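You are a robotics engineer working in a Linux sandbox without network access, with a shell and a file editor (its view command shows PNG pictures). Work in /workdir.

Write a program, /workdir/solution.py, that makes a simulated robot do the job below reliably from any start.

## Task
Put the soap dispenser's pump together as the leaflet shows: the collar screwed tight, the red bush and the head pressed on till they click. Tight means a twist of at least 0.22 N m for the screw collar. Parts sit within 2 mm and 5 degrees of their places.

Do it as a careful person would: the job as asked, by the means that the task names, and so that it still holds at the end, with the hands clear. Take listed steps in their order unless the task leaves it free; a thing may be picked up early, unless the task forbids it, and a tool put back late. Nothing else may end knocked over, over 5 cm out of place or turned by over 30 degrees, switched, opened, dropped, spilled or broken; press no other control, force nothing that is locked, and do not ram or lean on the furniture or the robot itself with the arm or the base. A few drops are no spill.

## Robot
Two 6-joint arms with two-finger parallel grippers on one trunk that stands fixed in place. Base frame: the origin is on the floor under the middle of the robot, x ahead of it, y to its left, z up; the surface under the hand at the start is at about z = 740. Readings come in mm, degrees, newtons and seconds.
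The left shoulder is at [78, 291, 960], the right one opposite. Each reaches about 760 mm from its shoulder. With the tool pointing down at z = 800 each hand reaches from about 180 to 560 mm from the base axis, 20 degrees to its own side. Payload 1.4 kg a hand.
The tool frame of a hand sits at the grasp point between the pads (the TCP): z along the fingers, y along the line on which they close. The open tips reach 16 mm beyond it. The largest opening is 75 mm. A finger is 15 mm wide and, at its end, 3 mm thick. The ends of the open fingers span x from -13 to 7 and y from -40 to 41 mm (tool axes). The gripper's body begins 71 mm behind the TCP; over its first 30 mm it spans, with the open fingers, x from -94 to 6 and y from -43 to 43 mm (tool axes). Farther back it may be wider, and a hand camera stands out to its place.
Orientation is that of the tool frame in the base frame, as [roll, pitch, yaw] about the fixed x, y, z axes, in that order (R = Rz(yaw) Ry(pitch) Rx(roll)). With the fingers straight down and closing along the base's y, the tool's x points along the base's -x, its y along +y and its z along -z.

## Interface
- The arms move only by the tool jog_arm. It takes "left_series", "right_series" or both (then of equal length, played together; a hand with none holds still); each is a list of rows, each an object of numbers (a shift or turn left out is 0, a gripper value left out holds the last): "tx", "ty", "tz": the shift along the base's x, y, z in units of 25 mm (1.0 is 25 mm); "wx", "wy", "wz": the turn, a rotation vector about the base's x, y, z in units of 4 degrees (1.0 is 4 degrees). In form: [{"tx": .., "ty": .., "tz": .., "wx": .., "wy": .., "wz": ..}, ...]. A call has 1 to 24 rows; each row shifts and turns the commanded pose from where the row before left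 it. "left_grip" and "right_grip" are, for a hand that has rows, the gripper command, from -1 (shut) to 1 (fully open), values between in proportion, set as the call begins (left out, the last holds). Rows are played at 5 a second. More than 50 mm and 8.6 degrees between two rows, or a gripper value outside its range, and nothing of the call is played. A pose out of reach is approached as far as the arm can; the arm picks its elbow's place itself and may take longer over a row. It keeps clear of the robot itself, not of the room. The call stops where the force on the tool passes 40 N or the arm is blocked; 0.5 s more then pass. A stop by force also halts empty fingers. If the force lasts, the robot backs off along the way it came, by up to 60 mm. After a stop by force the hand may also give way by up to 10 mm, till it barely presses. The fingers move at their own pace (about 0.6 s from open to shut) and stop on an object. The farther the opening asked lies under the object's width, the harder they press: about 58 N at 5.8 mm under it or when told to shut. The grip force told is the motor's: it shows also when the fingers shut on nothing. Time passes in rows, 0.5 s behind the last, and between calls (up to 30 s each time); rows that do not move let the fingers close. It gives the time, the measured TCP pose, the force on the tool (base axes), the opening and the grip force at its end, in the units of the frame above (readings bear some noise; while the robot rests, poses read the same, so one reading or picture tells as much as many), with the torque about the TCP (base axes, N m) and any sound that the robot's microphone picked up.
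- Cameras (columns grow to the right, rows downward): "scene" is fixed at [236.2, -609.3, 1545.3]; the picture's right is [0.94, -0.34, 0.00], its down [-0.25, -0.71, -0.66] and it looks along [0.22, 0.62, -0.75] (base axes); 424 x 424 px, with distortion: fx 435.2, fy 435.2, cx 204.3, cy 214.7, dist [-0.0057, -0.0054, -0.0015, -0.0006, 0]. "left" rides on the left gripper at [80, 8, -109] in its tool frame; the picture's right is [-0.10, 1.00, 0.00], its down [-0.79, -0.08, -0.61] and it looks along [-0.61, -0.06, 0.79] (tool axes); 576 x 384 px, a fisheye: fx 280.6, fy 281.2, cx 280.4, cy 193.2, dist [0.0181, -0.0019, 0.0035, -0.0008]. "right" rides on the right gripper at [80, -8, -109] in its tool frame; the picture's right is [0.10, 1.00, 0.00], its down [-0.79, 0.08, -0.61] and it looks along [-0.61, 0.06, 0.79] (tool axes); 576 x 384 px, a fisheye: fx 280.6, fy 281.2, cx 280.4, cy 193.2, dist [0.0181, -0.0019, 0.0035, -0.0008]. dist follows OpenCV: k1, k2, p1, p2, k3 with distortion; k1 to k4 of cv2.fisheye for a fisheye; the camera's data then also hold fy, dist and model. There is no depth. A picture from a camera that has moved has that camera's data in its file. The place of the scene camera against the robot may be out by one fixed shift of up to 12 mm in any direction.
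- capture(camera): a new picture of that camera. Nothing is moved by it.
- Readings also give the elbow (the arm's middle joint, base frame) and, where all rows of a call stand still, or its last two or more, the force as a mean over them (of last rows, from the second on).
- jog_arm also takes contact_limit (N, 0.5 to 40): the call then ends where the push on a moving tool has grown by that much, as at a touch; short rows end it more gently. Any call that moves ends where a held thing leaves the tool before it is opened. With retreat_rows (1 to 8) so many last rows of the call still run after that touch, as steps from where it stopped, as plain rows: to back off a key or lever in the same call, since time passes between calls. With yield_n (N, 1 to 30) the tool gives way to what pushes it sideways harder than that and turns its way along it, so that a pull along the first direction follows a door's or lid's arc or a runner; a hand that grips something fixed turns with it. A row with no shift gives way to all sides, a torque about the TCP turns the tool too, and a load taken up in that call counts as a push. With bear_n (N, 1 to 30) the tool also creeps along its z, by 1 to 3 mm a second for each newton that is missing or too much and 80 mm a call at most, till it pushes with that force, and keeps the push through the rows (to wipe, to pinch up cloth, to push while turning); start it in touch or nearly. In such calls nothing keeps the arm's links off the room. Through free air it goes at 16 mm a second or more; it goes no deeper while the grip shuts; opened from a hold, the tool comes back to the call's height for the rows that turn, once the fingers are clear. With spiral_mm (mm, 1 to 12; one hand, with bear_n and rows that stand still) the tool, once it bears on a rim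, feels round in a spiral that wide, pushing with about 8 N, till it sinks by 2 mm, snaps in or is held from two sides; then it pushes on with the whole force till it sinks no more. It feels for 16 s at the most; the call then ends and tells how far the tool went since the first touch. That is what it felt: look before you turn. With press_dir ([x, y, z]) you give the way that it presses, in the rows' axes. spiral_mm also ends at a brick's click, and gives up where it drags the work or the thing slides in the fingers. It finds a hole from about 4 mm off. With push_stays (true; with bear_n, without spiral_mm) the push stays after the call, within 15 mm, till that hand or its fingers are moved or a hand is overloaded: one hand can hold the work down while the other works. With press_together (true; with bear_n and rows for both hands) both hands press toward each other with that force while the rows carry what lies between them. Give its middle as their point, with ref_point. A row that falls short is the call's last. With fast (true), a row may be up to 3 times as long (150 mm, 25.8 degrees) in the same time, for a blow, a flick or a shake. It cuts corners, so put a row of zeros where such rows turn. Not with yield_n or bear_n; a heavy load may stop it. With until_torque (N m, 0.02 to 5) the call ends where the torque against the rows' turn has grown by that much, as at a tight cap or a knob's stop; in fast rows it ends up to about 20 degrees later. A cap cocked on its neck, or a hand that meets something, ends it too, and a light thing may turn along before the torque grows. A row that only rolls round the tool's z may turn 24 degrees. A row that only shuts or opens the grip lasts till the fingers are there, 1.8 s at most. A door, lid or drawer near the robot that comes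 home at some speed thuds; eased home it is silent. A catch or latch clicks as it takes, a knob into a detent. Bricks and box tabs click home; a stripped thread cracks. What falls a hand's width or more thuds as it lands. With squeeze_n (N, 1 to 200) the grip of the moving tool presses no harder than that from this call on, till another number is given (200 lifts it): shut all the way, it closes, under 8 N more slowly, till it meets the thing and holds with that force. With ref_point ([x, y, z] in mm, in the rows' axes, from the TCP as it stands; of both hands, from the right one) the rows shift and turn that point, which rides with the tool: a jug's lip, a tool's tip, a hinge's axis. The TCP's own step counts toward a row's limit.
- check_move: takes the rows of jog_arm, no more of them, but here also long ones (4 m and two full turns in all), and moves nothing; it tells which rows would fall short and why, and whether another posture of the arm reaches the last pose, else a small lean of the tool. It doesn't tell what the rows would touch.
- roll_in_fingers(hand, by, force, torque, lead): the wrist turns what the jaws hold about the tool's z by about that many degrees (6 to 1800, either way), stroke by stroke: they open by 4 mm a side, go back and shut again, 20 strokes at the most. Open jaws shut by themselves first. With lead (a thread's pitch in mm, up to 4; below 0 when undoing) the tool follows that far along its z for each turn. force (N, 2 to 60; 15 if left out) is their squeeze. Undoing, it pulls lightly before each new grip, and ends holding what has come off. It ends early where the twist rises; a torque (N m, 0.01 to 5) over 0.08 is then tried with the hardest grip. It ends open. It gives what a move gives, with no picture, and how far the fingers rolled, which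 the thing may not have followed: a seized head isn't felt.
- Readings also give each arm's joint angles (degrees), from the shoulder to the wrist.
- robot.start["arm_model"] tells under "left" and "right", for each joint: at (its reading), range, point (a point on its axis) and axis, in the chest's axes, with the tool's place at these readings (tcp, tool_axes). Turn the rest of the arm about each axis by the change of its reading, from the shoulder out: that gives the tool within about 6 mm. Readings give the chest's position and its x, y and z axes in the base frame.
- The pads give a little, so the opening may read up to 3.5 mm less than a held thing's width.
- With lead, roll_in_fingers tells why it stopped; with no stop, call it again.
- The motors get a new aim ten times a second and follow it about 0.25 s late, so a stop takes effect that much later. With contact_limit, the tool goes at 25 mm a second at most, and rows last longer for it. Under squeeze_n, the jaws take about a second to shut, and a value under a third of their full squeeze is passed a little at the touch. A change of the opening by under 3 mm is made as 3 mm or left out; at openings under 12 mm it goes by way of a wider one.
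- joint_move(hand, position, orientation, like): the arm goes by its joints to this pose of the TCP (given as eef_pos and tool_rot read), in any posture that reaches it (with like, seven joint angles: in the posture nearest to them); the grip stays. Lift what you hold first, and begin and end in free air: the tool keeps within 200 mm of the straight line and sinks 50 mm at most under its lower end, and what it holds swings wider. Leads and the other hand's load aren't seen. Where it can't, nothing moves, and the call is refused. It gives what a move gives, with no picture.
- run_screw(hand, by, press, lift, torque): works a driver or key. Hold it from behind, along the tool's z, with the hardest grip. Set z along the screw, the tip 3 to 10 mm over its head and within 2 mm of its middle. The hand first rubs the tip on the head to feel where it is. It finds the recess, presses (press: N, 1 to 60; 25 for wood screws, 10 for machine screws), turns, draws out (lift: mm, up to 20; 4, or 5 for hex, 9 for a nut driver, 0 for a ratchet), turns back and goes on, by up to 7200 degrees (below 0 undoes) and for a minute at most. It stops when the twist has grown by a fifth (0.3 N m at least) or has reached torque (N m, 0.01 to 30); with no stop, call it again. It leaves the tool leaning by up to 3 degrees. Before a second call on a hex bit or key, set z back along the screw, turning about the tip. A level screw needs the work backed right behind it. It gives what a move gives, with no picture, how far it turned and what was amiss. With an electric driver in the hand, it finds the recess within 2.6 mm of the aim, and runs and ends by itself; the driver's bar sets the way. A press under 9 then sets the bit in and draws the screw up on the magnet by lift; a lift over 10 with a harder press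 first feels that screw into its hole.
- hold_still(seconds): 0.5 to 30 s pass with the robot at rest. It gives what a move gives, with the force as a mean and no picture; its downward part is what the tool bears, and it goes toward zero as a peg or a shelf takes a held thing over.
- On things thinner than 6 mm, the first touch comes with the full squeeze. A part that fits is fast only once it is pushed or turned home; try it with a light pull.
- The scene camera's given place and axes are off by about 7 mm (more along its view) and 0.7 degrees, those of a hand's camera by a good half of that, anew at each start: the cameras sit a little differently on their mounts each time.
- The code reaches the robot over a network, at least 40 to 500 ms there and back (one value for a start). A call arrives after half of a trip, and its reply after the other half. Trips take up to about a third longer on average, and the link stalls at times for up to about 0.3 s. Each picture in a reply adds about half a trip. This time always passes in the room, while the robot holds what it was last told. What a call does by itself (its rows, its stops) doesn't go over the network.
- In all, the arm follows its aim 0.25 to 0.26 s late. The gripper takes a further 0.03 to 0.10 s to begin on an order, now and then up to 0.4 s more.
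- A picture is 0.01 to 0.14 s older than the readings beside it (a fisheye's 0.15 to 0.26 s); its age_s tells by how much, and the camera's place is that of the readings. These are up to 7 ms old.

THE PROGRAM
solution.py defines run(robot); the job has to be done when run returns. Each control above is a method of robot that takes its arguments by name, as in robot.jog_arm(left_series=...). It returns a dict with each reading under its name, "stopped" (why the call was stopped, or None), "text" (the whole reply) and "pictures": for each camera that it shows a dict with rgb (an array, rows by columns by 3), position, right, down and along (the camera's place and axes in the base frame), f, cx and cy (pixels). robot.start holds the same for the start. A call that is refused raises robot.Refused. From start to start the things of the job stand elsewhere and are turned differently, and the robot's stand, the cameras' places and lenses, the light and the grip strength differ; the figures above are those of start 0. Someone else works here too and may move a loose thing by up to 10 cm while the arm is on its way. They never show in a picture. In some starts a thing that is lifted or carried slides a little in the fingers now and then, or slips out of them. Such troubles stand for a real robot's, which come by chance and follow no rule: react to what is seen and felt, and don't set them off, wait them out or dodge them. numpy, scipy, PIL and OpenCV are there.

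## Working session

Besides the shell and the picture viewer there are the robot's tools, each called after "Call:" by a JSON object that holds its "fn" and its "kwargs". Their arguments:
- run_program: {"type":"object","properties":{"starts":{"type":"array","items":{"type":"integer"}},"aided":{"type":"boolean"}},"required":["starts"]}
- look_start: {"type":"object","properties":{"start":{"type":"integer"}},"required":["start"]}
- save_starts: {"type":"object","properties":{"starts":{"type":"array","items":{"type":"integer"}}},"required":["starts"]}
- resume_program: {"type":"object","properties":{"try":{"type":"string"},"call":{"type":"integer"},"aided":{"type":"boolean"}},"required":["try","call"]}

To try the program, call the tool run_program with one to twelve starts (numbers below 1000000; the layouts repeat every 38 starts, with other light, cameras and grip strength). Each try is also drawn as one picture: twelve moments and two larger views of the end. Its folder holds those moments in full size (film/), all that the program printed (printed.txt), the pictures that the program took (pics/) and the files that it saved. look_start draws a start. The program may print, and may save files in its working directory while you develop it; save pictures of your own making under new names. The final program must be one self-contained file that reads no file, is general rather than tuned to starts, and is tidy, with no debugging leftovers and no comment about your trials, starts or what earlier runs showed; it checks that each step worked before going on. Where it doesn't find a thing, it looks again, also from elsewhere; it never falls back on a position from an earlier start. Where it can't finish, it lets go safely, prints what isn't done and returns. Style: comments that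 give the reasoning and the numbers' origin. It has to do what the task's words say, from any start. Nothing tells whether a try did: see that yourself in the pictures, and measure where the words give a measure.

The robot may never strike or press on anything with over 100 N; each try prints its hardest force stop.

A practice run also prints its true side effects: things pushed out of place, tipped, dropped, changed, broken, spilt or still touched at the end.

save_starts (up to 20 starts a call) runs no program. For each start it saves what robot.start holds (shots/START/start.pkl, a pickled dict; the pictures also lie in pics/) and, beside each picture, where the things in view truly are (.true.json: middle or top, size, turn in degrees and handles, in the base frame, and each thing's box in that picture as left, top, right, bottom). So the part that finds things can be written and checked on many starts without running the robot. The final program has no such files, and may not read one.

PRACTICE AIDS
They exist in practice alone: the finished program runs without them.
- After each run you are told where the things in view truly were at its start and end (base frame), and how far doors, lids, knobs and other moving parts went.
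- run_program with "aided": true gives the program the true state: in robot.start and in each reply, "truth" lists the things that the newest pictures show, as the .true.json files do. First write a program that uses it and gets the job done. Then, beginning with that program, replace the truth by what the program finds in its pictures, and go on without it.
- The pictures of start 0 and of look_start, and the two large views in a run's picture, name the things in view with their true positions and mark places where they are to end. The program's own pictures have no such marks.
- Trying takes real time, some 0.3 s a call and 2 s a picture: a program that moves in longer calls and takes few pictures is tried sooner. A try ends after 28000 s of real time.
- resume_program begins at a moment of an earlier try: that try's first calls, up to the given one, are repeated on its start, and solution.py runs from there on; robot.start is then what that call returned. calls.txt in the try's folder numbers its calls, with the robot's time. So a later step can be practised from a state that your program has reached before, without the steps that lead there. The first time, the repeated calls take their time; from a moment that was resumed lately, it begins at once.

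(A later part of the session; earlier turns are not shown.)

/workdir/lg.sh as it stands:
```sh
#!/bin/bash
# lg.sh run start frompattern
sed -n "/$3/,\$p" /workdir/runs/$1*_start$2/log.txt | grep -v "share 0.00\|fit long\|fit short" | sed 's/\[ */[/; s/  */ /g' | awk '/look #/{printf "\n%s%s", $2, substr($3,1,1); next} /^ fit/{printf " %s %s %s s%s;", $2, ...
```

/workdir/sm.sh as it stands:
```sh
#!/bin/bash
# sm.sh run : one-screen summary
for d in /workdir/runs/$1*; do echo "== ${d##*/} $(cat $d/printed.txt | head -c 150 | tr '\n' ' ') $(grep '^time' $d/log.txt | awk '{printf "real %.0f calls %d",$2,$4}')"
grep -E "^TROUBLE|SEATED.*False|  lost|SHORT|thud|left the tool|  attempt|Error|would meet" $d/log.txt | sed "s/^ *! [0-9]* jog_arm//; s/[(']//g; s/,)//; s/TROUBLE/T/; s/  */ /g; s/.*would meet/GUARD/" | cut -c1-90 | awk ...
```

Call:
{"fn": "run_program", "kwargs": {"starts": [5,8,0,6,11,1,22,21], "aided": true}}

```text
start 5: the program ran to its end; ended at 161 s after 70 calls; force stops 0; side effects: none; picture: runs/046_start5/film.png
truly, at the start (base frame, mm): soap dispenser middle [554.0, -124.0, 811.0], turned 172.0 degrees; seal ring middle [525.0, -282.0, 745.0], turned 35.0 degrees; pump barrel middle [435.0, 273.0, 792.0], turned -115.0 degrees; dip tube middle [423.0, -326.0, 789.0], turned -89.0 degrees; valve ball middle [434.0, -3.0, 746.0], turned 178.0 degrees; pump spring middle [370.0, -394.0, 758.0], turned 145.0 degrees; pump piston middle [422.0, -262.0, 785.0], turned -89.0 degrees; guide bush middle [388.0, 34.0, 747.0], turned 103.0 degrees; screw collar middle [524.0, -13.0, 751.0], turned -121.0 degrees; pump head middle [313.0, 101.0, 765.0], turned 60.0 degrees; drying board middle [361.0, 170.0, 771.0],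 turned -105.0 degrees; drying board middle [422.0, -198.0, 777.0], turned -89.0 degrees
truly, at the end (base frame, mm): soap dispenser middle [310.0, -14.0, 811.0], turned -169.0 degrees; seal ring middle [516.0, -290.0, 745.0], turned 53.0 degrees; pump barrel middle [435.0, 273.0, 792.0], turned -115.0 degrees; dip tube middle [423.0, -326.0, 789.0], turned -89.0 degrees; valve ball middle [434.0, -3.0, 746.0], turned 178.0 degrees; pump spring middle [370.0, -394.0, 758.0], turned 145.0 degrees; pump piston middle [422.0, -262.0, 785.0], turned -89.0 degrees; guide bush middle [388.0, 34.0, 747.0], turned 103.0 degrees; screw collar middle [524.0, -13.0, 751.0], turned -121.0 degrees; pump head middle [313.0, 101.0, 765.0], turned 60.0 degrees; drying board middle [422.0, -198.0, 777.0], turned -89.0 degrees; drying board middle [361.0, 170.0, 771.0], turned -105.0 degrees; leaflet middle [728.0, 88.0, 873.0], turned -97.0 degrees
FAILED ~~~^^^^^^
  File "solution.py", line 725, in at
    return self.at(self.frames[name]) @ self.values[name]
                   ~~~~~~~~~~~^^^^^^
KeyError: 'ring'

start 8: the program ran to its end; ended at 1048 s after 603 calls; force stops 0; side effects: none; picture: runs/046_start8/film.png
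truly, at the start (base frame, mm): soap dispenser middle [549.0, 10.0, 811.0], turned 177.0 degrees; seal ring middle [552.0, -155.0, 745.0], turned -140.0 degrees; pump barrel middle [445.0, 340.0, 780.0], turned 176.0 degrees; dip tube middle [455.0, -298.0, 789.0], turned -90.0 degrees; valve ball middle [382.0, 198.0, 746.0], turned 35.0 degrees; pump spring middle [390.0, -325.0, 758.0], turned 102.0 degrees; pump piston middle [455.0, -234.0, 785.0], turned -90.0 degrees; guide bush middle [431.0, 37.0, 747.0], turned 168.0 degrees; screw collar middle [368.0, 25.0, 751.0], turned -78.0 degrees; pump head middle [545.0, 217.0, 753.0], turned -34.0 degrees; drying board middle [474.0, 196.0, 771.0], turned -92.0 degrees; drying board middle [455.0, -170.0, 777.0], turned -90.0 degrees
truly, at the end (base frame, mm): soap dispenser middle [364.0, 205.0, 771.0], turned 69.0 degrees; pump piston middle [452.0, 172.0, 774.0], turned 86.0 degrees; guide bush middle [449.0, 174.0, 774.0], turned 47.0 degrees; screw collar middle [434.0, 179.0, 773.0], turned 69.0 degrees; pump head middle [545.0, 217.0, 753.0], turned -34.0 degrees; drying board middle [455.0, -170.0, 777.0], turned -90.0 degrees; drying board middle [474.0, 196.0, 771.0], turned -92.0 degrees
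Gave up, as the bottle is not where it was.  Not done: screw the collar tight; put the head in.

start 0: the program ran to its end; ended at 1058 s after 612 calls; force stops 0; side effects: none; picture: runs/046_start0/film.png
truly, at the start (base frame, mm): soap dispenser middle [618.0, 87.0, 811.0], turned -103.0 degrees; seal ring middle [526.0, -128.0, 745.0], turned 159.0 degrees; pump barrel middle [580.0, 164.0, 780.0], turned 156.0 degrees; dip tube middle [408.0, -378.0, 789.0], turned -97.0 degrees; valve ball middle [420.0, 132.0, 746.0], turned -92.0 degrees; pump spring middle [603.0, 9.0, 758.0], turned -142.0 degrees; pump piston middle [416.0, -314.0, 785.0], turned -97.0 degrees; guide bush middle [486.0, 36.0, 747.0], turned -81.0 degrees; screw collar middle [415.0, -6.0, 751.0], turned 142.0 degrees; pump head middle [595.0, 241.0, 753.0], turned 43.0 degrees; drying board middle [495.0, 200.0, 771.0], turned -92.0 degrees; drying board middle [423.0, -251.0, 777.0], turned -97.0 degrees
truly, at the end (base frame, mm): soap dispenser middle [320.0, -2.0, 811.0], turned -130.0 degrees; pump barrel middle [320.0, -2.0, 858.0], turned 120.0 degrees; pump piston middle [319.0, -2.0, 903.0], turned -60.0 degrees; guide bush middle [320.0, -2.0, 900.0], turned -10.0 degrees; screw collar middle [320.0, -2.0, 880.0], turned 141.0 degrees; pump head middle [321.0, -15.0, 938.0], turned 6.0 degrees; drying board middle [423.0, -251.0, 777.0], turned -97.0 degrees; drying board middle [495.0, 200.0, 771.0], turned -92.0 degrees
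The pump is put together.

start 6: the program ran to its end; ended at 1152 s after 612 calls; force stops 0; side effects: none; picture: runs/046_start6/film.png
truly, at the start (base frame, mm): soap dispenser middle [439.0, 6.0, 811.0], turned -78.0 degrees; seal ring middle [526.0, 15.0, 745.0], turned -110.0 degrees; pump barrel middle [590.0, 377.0, 753.0], turned 99.0 degrees; dip tube middle [449.0, -371.0, 789.0], turned -91.0 degrees; valve ball middle [536.0, 73.0, 746.0], turned 144.0 degrees; pump spring middle [544.0, -374.0, 758.0], turned -140.0 degrees; pump piston middle [450.0, -307.0, 785.0], turned -91.0 degrees; guide bush middle [398.0, 118.0, 759.0], turned 3.0 degrees; screw collar middle [351.0, -197.0, 751.0], turned -149.0 degrees; pump head middle [348.0, -118.0, 753.0], turned -32.0 degrees; drying board middle [451.0, -243.0, 777.0], turned -91.0 degrees; drying board middle [464.0, 233.0, 771.0], turned -103.0 degrees
truly, at the end (base frame, mm): soap dispenser middle [347.0, -3.0, 811.0], turned -64.0 degrees; pump barrel middle [346.0, -3.0, 858.0], turned 5.0 degrees; pump piston middle [346.0, -3.0, 903.0], turned -68.0 degrees; guide bush middle [346.0, -3.0, 900.0], turned -14.0 degrees; screw collar middle [347.0, -3.0, 880.0], turned -123.0 degrees; pump head middle [341.0, -15.0, 937.0], turned -21.0 degrees; drying board middle [450.0, -243.0, 777.0], turned -91.0 degrees; drying board middle [464.0, 233.0, 771.0], turned -103.0 degrees
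The pump is put together.

start 11: the program ran to its end; ended at 713 s after 480 calls; force stops 0; side effects: pump barrel on the floor; pump tube on the floor; pump ball on the floor; picture: runs/046_start11/film.png
truly, at the start (base frame, mm): soap dispenser middle [395.0, -52.0, 811.0], turned -170.0 degrees; seal ring middle [597.0, -441.0, 745.0], turned 37.0 degrees; pump barrel middle [647.0, 138.0, 780.0], turned 159.0 degrees; dip tube middle [554.0, -344.0, 789.0], turned -92.0 degrees; valve ball middle [641.0, 210.0, 746.0], turned 26.0 degrees; pump spring middle [476.0, -100.0, 758.0], turned 11.0 degrees; pump piston middle [556.0, -280.0, 785.0], turned -92.0 degrees; guide bush middle [647.0, 278.0, 747.0], turned -141.0 degrees; screw collar middle [452.0, -246.0, 751.0], turned -88.0 degrees; pump head middle [448.0, 136.0, 762.0], turned 3.0 degrees; drying board middle [486.0, 144.0, 771.0], turned -59.0 degrees
truly, at the end (base frame, mm): soap dispenser middle [355.0, -6.0, 811.0], turned 74.0 degrees; pump spring middle [362.0, -214.0, 758.0], turned 21.0 degrees; pump piston middle [556.0, -280.0, 785.0], turned -92.0 degrees; guide bush middle [647.0, 278.0, 747.0], turned -141.0 degrees; screw collar middle [452.0, -246.0, 751.0], turned -88.0 degrees; pump head middle [448.0, 136.0, 762.0], turned 3.0 degrees; drying board middle [486.0, 144.0, 771.0], turned -59.0 degrees; drying board middle [558.0, -216.0, 777.0], turned -92.0 degrees
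Gave up, as the barrel is not to be seen in its place.  Not done: put the spring in; put the piston in; put the bush in; put the collar in; screw the collar tight; put the head in.

start 1: the program ran to its end; ended at 1138 s after 616 calls; force stops 0; side effects: none; picture: runs/046_start1/film.png
truly, at the start (base frame, mm): soap dispenser middle [536.0, -88.0, 811.0], turned 104.0 degrees; seal ring middle [415.0, -260.0, 745.0], turned 90.0 degrees; pump barrel middle [422.0, 190.0, 780.0], turned 82.0 degrees; dip tube middle [565.0, -455.0, 789.0], turned -81.0 degrees; valve ball middle [477.0, 236.0, 758.0], turned -40.0 degrees; pump spring middle [589.0, -171.0, 748.0], turned -79.0 degrees; pump piston middle [555.0, -392.0, 785.0], turned -81.0 degrees; guide bush middle [603.0, 91.0, 750.0], turned 106.0 degrees; screw collar middle [428.0, -159.0, 751.0], turned 37.0 degrees; pump head middle [497.0, 86.0, 765.0], turned -118.0 degrees; drying board middle [544.0, -329.0, 777.0], turned -81.0 degrees
truly, at the end (base frame, mm): soap dispenser middle [352.0, -4.0, 811.0], turned 130.0 degrees; pump barrel middle [352.0, -4.0, 858.0], turned 46.0 degrees; pump piston middle [352.0, -4.0, 903.0], turned -24.0 degrees; guide bush middle [352.0, -4.0, 900.0], turned 102.0 degrees; screw collar middle [352.0, -4.0, 880.0], turned 66.0 degrees; pump head middle [343.0, 6.0, 937.0], turned -141.0 degrees; drying board middle [543.0, -329.0, 777.0], turned -80.0 degrees; drying board middle [531.0, 134.0, 771.0], turned -77.0 degrees
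The pump is put together.

start 22: the program ran to its end; ended at 809 s after 525 calls; force stops 0; side effects: none; picture: runs/046_start22/film.png
truly, at the start (base frame, mm): soap dispenser middle [568.0, 39.0, 811.0], turned -105.0 degrees; seal ring middle [458.0, -32.0, 752.0], turned 81.0 degrees; pump barrel middle [565.0, 113.0, 780.0], turned 118.0 degrees; dip tube middle [494.0, -313.0, 789.0], turned -72.0 degrees; pump spring middle [427.0, 147.0, 758.0], turned -33.0 degrees; pump piston middle [475.0, -252.0, 785.0], turned -72.0 degrees; guide bush middle [590.0, 238.0, 747.0], turned 81.0 degrees; screw collar middle [405.0, -232.0, 758.0], turned -136.0 degrees; pump head middle [581.0, 343.0, 753.0], turned 146.0 degrees; drying board middle [456.0, -191.0, 777.0], turned -72.0 degrees; drying board middle [505.0, 250.0, 771.0], turned -90.0 degrees
truly, at the end (base frame, mm): soap dispenser middle [350.0, 11.0, 811.0], turned -118.0 degrees; pump barrel middle [350.0, 10.0, 858.0], turned 87.0 degrees; pump piston middle [349.0, 11.0, 903.0], turned -31.0 degrees; guide bush middle [350.0, 10.0, 900.0], turned 36.0 degrees; screw collar middle [350.0, 11.0, 880.0], turned -115.0 degrees; pump head middle [362.0, 9.0, 937.0], turned 81.0 degrees; drying board middle [455.0, -191.0, 777.0], turned -73.0 degrees; drying board middle [505.0, 250.0, 771.0], turned -90.0 degrees
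The pump is put together.

start 21: the program ran to its end; ended at 396 s after 244 calls; force stops 0; side effects: none; picture: runs/046_start21/film.png
truly, at the start (base frame, mm): soap dispenser middle [448.0, 74.0, 811.0], turned 59.0 degrees; seal ring middle [604.0, -224.0, 751.0], turned 9.0 degrees; pump barrel middle [551.0, 380.0, 780.0], turned 149.0 degrees; dip tube middle [538.0, -323.0, 789.0], turned -97.0 degrees; valve ball middle [648.0, 353.0, 746.0], turned -2.0 degrees; pump spring middle [651.0, -329.0, 758.0], turned 163.0 degrees; pump piston middle [545.0, -260.0, 785.0], turned -97.0 degrees; guide bush middle [632.0, -2.0, 747.0], turned 27.0 degrees; screw collar middle [478.0, -339.0, 758.0], turned 146.0 degrees; pump head middle [543.0, 210.0, 753.0], turned 160.0 degrees; drying board middle [597.0, 165.0, 771.0], turned -105.0 degrees
truly, at the end (base frame, mm): soap dispenser middle [367.0, 160.0, 770.0], turned -1.0 degrees; seal ring middle [312.0, -18.0, 756.0], turned -41.0 degrees; pump barrel middle [310.0, -20.0, 755.0], turned 131.0 degrees; dip tube middle [321.0, -10.0, 754.0], turned -49.0 degrees; pump spring middle [651.0, -329.0, 758.0], turned 163.0 degrees; pump piston middle [545.0, -260.0, 785.0], turned -97.0 degrees; guide bush middle [632.0, -2.0, 747.0], turned 27.0 degrees; screw collar middle [478.0, -339.0, 758.0], turned 146.0 degrees; pump head middle [543.0, 210.0, 753.0], turned 160.0 degrees; drying board middle [553.0, -196.0, 777.0], turned -97.0 degrees; drying board middle [597.0, 165.0, 771.0], turned -105.0 degrees
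FAILED ^^^^^^^
  File "solution.py", line 725, in at
    return self.at(self.frames[name]) @ self.values[name]
                   ~~~~~~~~~~~^^^^^^
KeyError: 'bottle'
```

```bash
cd /workdir && ./sm.sh 046
```

```text
== 046_start0 The pump is put together.  real 1289 calls 612
== 046_start1 The pump is put together.  real 1455 calls 616
   1x SHORT left [-53.56 29.65 87.36 55.77 -32.67 -73.28] [-53.5 28.13 89.66 52.2 -32.29 -68.3 ]
   1x T ) the left arm fell short of its aim
   1x GUARD the other arm; short by 5.0 mm and 0.0 degrees)
   1x  attempt back_off a pose was out of reach
== 046_start11 Gave up, as the barrel is not to be seen in its place.  Not done: put the spring in; put the piston in; put the bush in; put the collar in; screw the  real 847 calls 480
   1x T ball the bottle is not where it was
   1x  None | heard: thud, thud
   10x T spring the barrel is not to be seen in its place
== 046_start21 FAILED ^^^^^^^   File "solution.py", line 725, in at     return self.at(self.frames[name]) @ self.values[name]                    ~~~~~~~~~~~^^^^^^ Ke real 552 calls 244
   1x T ball the bottle is not where it was
   1x  None | heard: thud
   1x KeyError: bottle
== 046_start22 The pump is put together.  real 1164 calls 525
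== 046_start5 FAILED ~~~^^^^^^   File "solution.py", line 725, in at     return self.at(self.frames[name]) @ self.values[name]                    ~~~~~~~~~~~^^^^^^  real 315 calls 70
   1x  stopped in row 5 right hand): the held thing left the tool; the commanded pose is now the
   1x T ring stopped in row 5 right hand): the held thing left the tool
   1x  lost ring 0.0
   1x KeyError: ring
== 046_start6 The pump is put together.  real 1598 calls 612
== 046_start8 Gave up, as the bottle is not where it was.  Not done: screw the collar tight; put the head in.  real 1142 calls 603
   1x SHORT right [ 39.65 21.63 95.38 64.57 -13.02 -111.06] [ 38.58 21.46 93.37 56.42 -10.42 -11
   1x T ) the right arm fell short of its aim
   11x T ) the bottle is not where it was
```

```bash
cd /workdir && ./lg.sh 046 11 "CHECKPOINT tube" 150 | grep -v "try " | sed -n '/SEATED tube/,/thud/p' | head -40; echo ------; ./lg.sh 046 21 "CHECKPOINT tube" 150 | grep -v "try " | sed -n '/SEATED tube/,/thud/p' | head -40; echo -----; grep -A14 Traceback runs/046_start5/log.txt | grep -v '[~^][~^]' | head -3; grep -E "^  File" runs/046_start5/log.txt | tail -8
```

```text
SEATED tube True
 tube belief [345.36 -4.33 800.21] tilt 0.0 sd [1.24 1.1 0.6 ] truth [347.0, -8.0, 799.0] 0 [764.0, 834.0]
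 bottle belief [345.79 -4.42 812.21] tilt 0.0 sd [1.03 1. 0.33] truth [348.0, -8.0, 811.0] 0 [740.0, 882.0]
CHECKPOINT ball call 187 real 459 cpu 103
#74l
#75l
 locate ball 2 0.88
#75l ball 37 1.00 s0.5;
 ball belief [637.75 214.17 745.83] tilt 0.0 sd [1.27 1.02 0.47] truth [641.0, 210.0, 746.0] 0 [740.0, 752.0]
grasp ball left cost 4.6 opening 26 pitch 35
#76l ball 29 0.83 s0.8;
#77l ball 32 0.91 s2.0;
#78l ball 36 0.97 s0.7;
 at grip True [-0.57 0.32 -0.13 -0.04 0.41 -0.14]
 shut 10.7 10.6
#79l ball 25 0.88 s0.8;
 in hand ball lean 36 tips 1.4 opening 10.7 [6.3 -0.07 17.28]
#80r bottle 98 0.94 s0.3;
#81r
#82l ball 25 0.92 s0.5;
 in hand ball lean 36 tips 1.4 opening 10.7 [6.31 -0.11 17.33]
#83r barrel 140 0.99 s1.4;
#84l ball 25 0.96 s0.3; barrel 189 0.92 s1.6;
#85r barrel 137 0.99 s1.0;
#86l ball 25 0.96 s0.4; barrel 206 0.93 s1.1;
 lined up True [0.71 -0.84 4.47] tilt 0.1
 dipped [-0.18 0.07 -1.67] [-1.7 2.3 -1.3]
 in [-0.18 0.07 -1.17] [-1.7 2.3 -1.3]
#87r
#88r bottle 97 1.02 s0.7;
#89l bottle 232 0.91 s1.0;
 seated ball [False, False] [ -0.49 0.1 157.3 ] tilt 0.0
#90r barrel 236 0.38 s0.6; barrel* 223 0.39 s2.9;
TROUBLE ('ball',) the bottle is not where it was
CHECKPOINT bottle call 229 real 520 cpu 112
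#91r
#92r
 locate bottle 2 0.98
 ! 236 jog_arm None | heard: thud, thud
------
SEATED tube True
 tube belief [347.78 5.35 800.73] tilt 0.1 sd [1.15 1.14 0.61] truth [353.0, 4.0, 799.0] 0 [764.0, 834.0]
 bottle belief [347.96 4.64 812.73] tilt 0.1 sd [0.95 1. 0.36] truth [355.0, 3.0, 811.0] 0 [740.0, 882.0]
CHECKPOINT ball call 195 real 468 cpu 103
#74l
#75l
 locate ball 2 0.88
#75l ball 39 1.00 s0.6;
 ball belief [639.93 356.95 745.83] tilt 0.0 sd [1.35 1.12 0.47] truth [648.0, 353.0, 746.0] 148 [737.0, 755.0]
grasp ball left cost 4.6 opening 26 pitch 35
#76l ball 29 1.00 s1.2;
#77l ball 32 1.00 s1.0;
#78l ball 34 1.00 s0.7;
 at grip True [-0.59 -0.12 -0.58 -0.04 0.92 0.69]
 shut 10.5 20.0
#79l ball 27 0.96 s1.0;
 in hand ball lean 36 tips 1.3 opening 10.5 [6.52 0.03 17.04]
#80r bottle 100 0.95 s0.8;
#81r
#82l ball 27 1.00 s0.6;
 in hand ball lean 36 tips 1.3 opening 10.5 [6.37 0. 17.13]
#83r barrel 136 0.94 s4.1; barrel* 135 0.93 s2.2;
#84l ball 27 1.00 s0.6; barrel 203 0.89 s1.6;
#85r barrel 137 0.95 s1.8;
#86l ball 27 1.00 s0.6; barrel 210 0.90 s3.6;
 lined up True [0.62 -0.67 4.66] tilt 0.1
 dipped [0.26 -0.22 -1.21] [-4.1 2.5 -0.3]
 in [0.26 -0.22 -0.71] [-4.1 2.5 -0.3]
#87r
#88r bottle 99 1.04 s1.7;
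#89l bottle 218 0.93 s1.1;
 seated ball [False, False] [ -0.08 -0.05 157.3 ] tilt 0.1
#90r barrel 230 0.26 s2.6; barrel* 221 0.37 s4.5; bottle* 298 0.05 s4.6;
TROUBLE ('ball',) the bottle is not where it was
CHECKPOINT bottle call 236 real 533 cpu 112
 ! 239 jog_arm None | heard: thud
-----
Traceback (most recent call last):
  File "solution.py", line 2616, in run
    try: _run(SPY[0])
  File "solution.py", line 2509, in run
  File "solution.py", line 2609, in persist
  File "solution.py", line 2486, in persist
  File "solution.py", line 2433, in put_in
  File "solution.py", line 2613, in seated
  File "solution.py", line 2174, in seated
  File "solution.py", line 2137, in stand_on_axis
  File "solution.py", line 725, in at
```

```bash
cd /workdir && ./lg.sh 046 8 "CHECKPOINT screw" 170 | grep -v "try " | head -24; echo -----; ./lg.sh 046 1 "CHECKPOINT screw" 190 | grep -v "try " | head -24
```

```text
CHECKPOINT screw call 417 real 797 cpu 156
screw 3.069142886153475 right [149.34 -60.66] 15
#161r collar 181 0.94 s2.2; bottle 266 0.94 s0.5;
#162l bottle 379 0.57 s3.3; bottle* 394 0.40 s2.3;
#163l bottle 359 0.76 s2.1;
 holding 59.6
SHORT right [39.65 21.63 95.38 64.57 -13.02 -111.06] [ 38.58 21.46 93.37 56.42 -10.42 -110.57] [-38.72 37.05 135.51 -67.19 44.39 8.88]
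TROUBLE () the right arm fell short of its aim
screw 3.0700423518585196 right [149.35 -60.65] 15
#164r collar 182 0.01 s2.7; collar* 163 0.02 s5.1;
TROUBLE () the bottle is not where it was
CHECKPOINT bottle call 442 real 852 cpu 161
#165r
#166r
 locate bottle 2 0.92
#167l
#168l
 locate bottle 2 0.83
#168l bottle 281 0.65 s1.5; bottle* 281 0.72 s1.9;
 bottle belief [427.91 41.85 771.83] tilt 88.4 sd [0.5 1.23 0.95] truth [439.0, 36.0, 770.0] 90 [728.0, 812.0]
station [340. 0.] 20.181392745377735 [np.float64(3.581467367320186), np.float64(3.6055999882702237)]
grasp bottle left cost 2.9 opening 74 pitch 90
#169l bottle 470 0.38 s2.5; bottle* 469 0.38 s2.1;
-----

CHECKPOINT screw call 451 real 877 cpu 164
screw 2.9767927368038416 left [23.39 -141.61] 35
#171l collar 178 0.92 s1.2; bottle 61 0.97 s0.7;
#172r bottle 345 0.94 s1.2;
#173r bottle 327 0.86 s1.2;
 holding 59.1
#174l collar 193 0.69 s2.5; collar* 193 0.68 s1.1; bottle 167 0.91 s1.0;
 ! 467 jog_arm None | the left forearm leant on something, up to 8 N
 ! 468 jog_arm None | the left forearm leant on something, up to 5 N
 stroke False (0.05, 0.05)
SHORT left [-53.56 29.65 87.36 55.77 -32.67 -73.28] [-53.5 28.13 89.66 52.2 -32.29 -68.3 ] [ 20.41 59.08 89.59 52.45 -69.47 65.43]
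TROUBLE () the left arm fell short of its aim
 ! 477 jog_arm None | left hand out of reach, approached as far as the arm can: row 2 (row 2: the arm would meet the other arm; short by 5.0 mm and 0.0 degrees)
 attempt back_off a pose was out of reach
screw 2.987622014351 left [23.38 -141.62] 35
#175l collar 174 0.92 s1.3; bottle 46 1.02 s1.1;
#176r bottle 344 0.97 s0.9;
#177r bottle 327 0.83 s1.0;
 holding 58.8
#178l collar 192 0.66 s2.7; collar* 192 0.68 s1.7; bottle 164 0.85 s1.2;
 ! 499 jog_arm stopped in row 24 (left hand): the torque grew by the amount asked; the commanded pose is now the measured one | stopped in row 24 (left hand): the torque grew by the amount a
 stroke True (-0.01, 0.03)
 tighten 0.5 (0.08, 0.02) 0.8357539983301336
```

```bash
cd /workdir && wc -l src/*.py && ls runs | tail -12
```

```text
    84 src/a_geometry.py
   152 src/b_solids.py
    64 src/c_parts.py
   256 src/d_view.py
   202 src/e_belief.py
   210 src/f_arm.py
   192 src/g_room.py
   110 src/h_eyes.py
   377 src/i_find.py
   332 src/j_hands.py
   211 src/k_fit.py
   133 src/l_screw.py
   193 src/m_job.py
  2516 total
042_start8
043_start16
044_start16
045_start16
046_start0
046_start1
046_start11
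046_start21
046_start22
046_start5
046_start6
046_start8
```

```bash
cd /workdir && cat src/k_fit.py
```

```text
# ======================================================================================
# Putting a part in.
# ======================================================================================

# For each part, as heights of its foot above the bottle's: where it is brought to, the rims that it
# must pass (whose, and where), where it is let go, and where it then rests.
Seat = collections.namedtuple('Seat', 'above rims free rest')
BARREL = 77.6
MOUTH, STEM = BARREL + 80.2, 197
SEATS = {'ring': Seat(172, [('bottle', 142)], 138.5, 136),
         'barrel': Seat(176, [('ring', 146)], BARREL + 6, BARREL),
         'tube': Seat(MOUTH + 30, [('barrel', MOUTH), ('barrel', MOUTH - 60)], MOUTH - 62, 24),
         'ball': Seat(MOUTH + 30, [('barrel', MOUTH)], MOUTH - 0.5, 89),
         'spring': Seat(MOUTH + 30, [('barrel', MOUTH)], MOUTH - 20, 94),
         'piston': Seat(MOUTH + 30, [('barrel', MOUTH)], MOUTH - 18, 130),
         'bush': Seat(STEM + 30, [('piston', STEM), ('barrel', MOUTH)], MOUTH - 2, MOUTH - 5.8),
         'collar': Seat(STEM + 22, [('bottle', 149.5)], 140, 135),
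         'head': Seat(STEM + 30, [('piston', STEM)], STEM - 3, STEM - 12)}

PRESSED = ('bush', 'head')
# How far above its seat a part may be measured and yet count as down on it.
SLIGHT = {'ring': 2, 'barrel': 2.5, 'piston': 3, 'bush': 0.8, 'collar': 3, 'head': 1.2}


class BottleMoved(Trouble):
    def __str__(self):
        return 'the bottle is not where it was'


def on_axis(belief, host, height):
    """The point at a height above the bottle's foot that lies over the top of the host."""
    top = carry(belief.at(host), max(solid.high for solid in SHAPES[host]) * EZ)
    return np.r_[top[:2], belief.at('bottle')[2, 3] + height]


def watch(helper, heights, postures):
    """Brings a hand's camera to where it sees the bottle's axis at these heights from the side,
    clear of the other arm's postures."""
    points = helper.belief.at('bottle')[:3, 3] + np.outer(heights, EZ)
    own = bearing(helper, points[0])
    for span, distances, dips in ((30, (150, 180, 220), (15, 25, 35)), (60, (180, 220, 270), (15, 30, 45))):
        q = vantage(helper, points, own + np.arange(-span, span + 1, 15), own, distances, dips, avoid=postures)
        if q is not None:
            travel(helper, q, opening=OPEN)
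            if not look(helper, ['bottle'])['bottle']:
                raise BottleMoved
            return
    raise Trouble('no place for the second camera')


def foot_levers(arm):
    """How far the load's foot moves in the room for one degree of each joint."""
    foot = arm.belief.values[arm.load][:3, 3]
    return arm.tool[:3, :3] @ (adjoint(pose(-foot)) @ joint_levers(arm.q))[:3]


def foot_height(arm):
    return arm.belief.at(arm.load)[2, 3] - arm.belief.at('bottle')[2, 3]


def wiggle(arm, radius):
    """Draws the load twice round a spiral while it bears lightly on a rim, so that it finds the
    hole.  The wrist gives 5 mm to a newton, so the load's own circles are much smaller."""
    aim, steps = arm.aim, np.arange(22)
    spiral = (radius + steps[:, None] / 7) * np.c_[np.cos(0.6 * steps), np.sin(0.6 * steps)]
    aims = np.tile(aim, (24, 1))
    aims[:22, 3:5] += spiral @ np.linalg.inv(foot_levers(arm)[:2, 3:5]).T
    arm.play(aims)


def sight(arm, *hosts):
    """Looks at the load and its host with both cameras."""
    about = [arm.load, *hosts]
    found = [look(eye, about, steady=['spring']) for eye in (arm.other, arm)]
    for name in about:
        if not any(f[name] for f in found):
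            raise Trouble('the %s is not to be seen in its place' % name)


def enter(arm, R, host, rim, depth):
    """Lines the load up just over a rim, by both cameras, and dips it in."""
    belief, name = arm.belief, arm.load
    for _ in range(3):
        for height in (rim + 8, rim + 4):
            arm.line(upright_at(arm, R, on_axis(belief, host, height)), 6, free=False)
            sight(arm, host)
        # The shoulder alone takes it down, as every joint that moves adds to the scatter.
        way = foot_levers(arm)[:, 1]
        goal = upright_at(arm, R, on_axis(belief, host, rim) + 4 * way / way[2])
        ok = arm.settle(goal, belief.values[name][:3, 3], across=0.4, along=1.8, tilt=1.0, axis=unit(way))
        log('   lined up', ok, belief.at(name)[:3, 3] - on_axis(belief, host, rim), 'tilt %.1f' % angle(belief.at(name)[:3, 2], EZ))
        arm.step_joints(np.eye(6)[1] * (rim - depth - 1.5 - foot_height(arm)) / way[2])
        for radius in (2, 5, 5, None):
            log('   dipped', belief.at(name)[:3, 3] - on_axis(belief, host, rim), arm.force)
            if foot_height(arm) < rim - depth + max(0.3 * depth, 1):
                return
            if radius:
                wiggle(arm, radius)
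    raise Trouble('the %s does not go into the %s' % (name, host))


def lower(arm, R, host, height):
    """Takes the load straight down, in steps so short that a snag pushes with a few newtons only."""
    belief, snags = arm.belief, 0
    for step in (6, 9, 12) + (15,) * 7:
        before = foot_height(arm)
        if before < height + 2.5:
            return
        aim = max(before - step, height)
        arm.line(upright_at(arm, R, on_axis(belief, host, aim)), 5, free=False)
        log('   lower', belief.at(arm.load)[:3, 3] - on_axis(belief, host, aim), arm.force)
        if foot_height(arm) > aim + 3:
            snags += 1
            if snags > 2:
                break
            wiggle(arm, 2)
    raise Trouble('the %s is stuck' % arm.load)


def insert(arm):
    """Brings the load over the bottle and as far in as the fingers can take it."""
    belief, name = arm.belief, arm.load
    above, rims, free, _ = SEATS[name]
    (host, first), (_, last) = rims[0], rims[-1]
    R = choose_heading(arm, on_axis(belief, host, free), above - free, [name, 'bottle'])
    postures = arm.motors_for(np.array([upright_at(arm, R, on_axis(belief, host, h)) for h in (above, last, free)]))
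    watch(arm.other, (min(first, MOUTH) - 25, first, above - 10), postures)
    travel(arm, postures[0])
    sight(arm)
    for host, rim in rims:
        if rim < first or name == 'collar':
            lower(arm, R, host, rim + 8)
        if not held_well(arm):
            raise Trouble('the %s has slid in the fingers' % name)
        # Fingers that came down farther on the part than they should would meet the rim.
        stop = free + max(HOLDS[name][0] - 0.5 - fingertips(arm), 0)
        enter(arm, R, host, rim, min(4.5, rim - stop))
    lower(arm, R, host, stop)
    log('   in', belief.at(name)[:3, 3] - on_axis(belief, host, free), arm.force)
    look(arm.other, [name], steady=['spring'])


def press(arm):
    """Pushes the load straight down, harder and harder, till it clicks."""
    q = arm.q
    for force in (4, 8, 12, 16, 20, 25, 30):
        if not arm.clicked:
            aim = q + arm.strain_for(q, force)
            arm.play([*ramp_to(arm.aim, aim, 5), aim, aim, aim])
            log('   press', force, arm.force, arm.belief.at(arm.load)[:3, 3], arm.q - q)
    arm.play(ramp_to(arm.aim, arm.q, 8))


def stand_on_axis(belief, name, height, play):
    """Takes it that a part stands upright over its host, `play` mm about a height."""
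    R = (inverse(belief.at('bottle')) @ belief.at(name))[:3, :3]
    x, y, _ = carry(inverse(belief.at('bottle')), on_axis(belief, SEATS[name].rims[-1][0], height))
    belief.put(name, pose((x, y, height), swing(R[:, 2], EZ) @ R), spread(0.6, 0.6, play, 1.5, 1.5, 5), 'bottle')


def peer(arms, name):
    """Looks straight down the barrel's bore.  Returns whether a part shows at the bottom of it.

    The floor there has a third of the wall's light or less.  The tube's cup makes it yellow: red
    exceeds blue by half of their sum.  The ball makes it grey, with a black gap round it at 7 mm
    from the axis.  The spring's coils hide that gap and are thrice as light as the floor."""
    belief = arms[0].belief
    mouth, floor = on_axis(belief, 'barrel', MOUTH), on_axis(belief, 'barrel', SEATS['spring'].rest)
    for arm in arms:
        own = bearing(arm, mouth)
        q = vantage(arm, np.array([mouth, floor]), own + np.arange(-60, 61, 20), own, (150, 175, 200), (90,))
        if q is not None:
            make_way(arm, q[None])
            travel(arm, q, opening=OPEN)
            view = arm.photo()
            if not any(look(arm, ['barrel', 'bottle'], view).values()):
                raise BottleMoved
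            rings = [[turn(a * EZ) @ (radius, 0, 0) for a in range(0, 360, 15)] for radius in (3, 7, 10)]
            spots = carry(inverse(camera_of(view)), on_axis(belief, 'barrel', SEATS['spring'].rest) + rings)
            colours = sample(view.rgb, view.pixel(spots))
            (red, _, blue), (middle, edge, wall) = colours[0].mean(0), np.median(colours.mean(2), 1)
            yellow = (red - blue) / (red + blue + 2) > 0.25
            log('   peer', name, '%.2f' % ((red - blue) / (red + blue + 2)), middle, edge, wall)
            return {'tube': yellow and middle < 0.4 * wall, 'ball': not yellow, 'spring': edge > 1.4 * middle}[name]
    raise Trouble('no place to look down the barrel from')


def seated(arms, name):
    """Whether a part sits in its place.  If it shows elsewhere on the bottle, the belief has it
    there; if it shows nowhere, it is forgotten."""
    belief, (_, _, free, rest) = arms[0].belief, SEATS[name]
    sunk = name in ('tube', 'ball', 'spring')
    stand_on_axis(belief, name, free if sunk else (2 * rest + free) / 3, 1.5 if sunk else (free - rest) / 2)
    found = [look(eye, ['bottle', name], steady=['spring']) for eye in arms]
    if not any(f['bottle'] and f[name] is not None for f in found):
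        travel(arms[1], HOME[arms[1].side])
        watch(arms[0], (120, STEM), arms[1].q[None])
        found[0] = look(arms[0], [name], steady=['spring'])
    found = [f[name] for f in found]
    height, tilt = belief.values[name][2, 3], angle(belief.at(name)[:3, 2], EZ)
    log('   seated', name, found, belief.values[name][:3, 3], 'tilt %.1f' % tilt)
    if sunk and not all(found) and peer(arms, name):
        stand_on_axis(belief, name, rest, 0.5)
        return True
    if not (all if name == 'spring' else any)(found):
        belief.forget(name)
        return False
    clicked = name in PRESSED and any(arm.clicked for arm in arms)
    return not sunk and (clicked or height < rest + SLIGHT[name] and tilt < 6)
```

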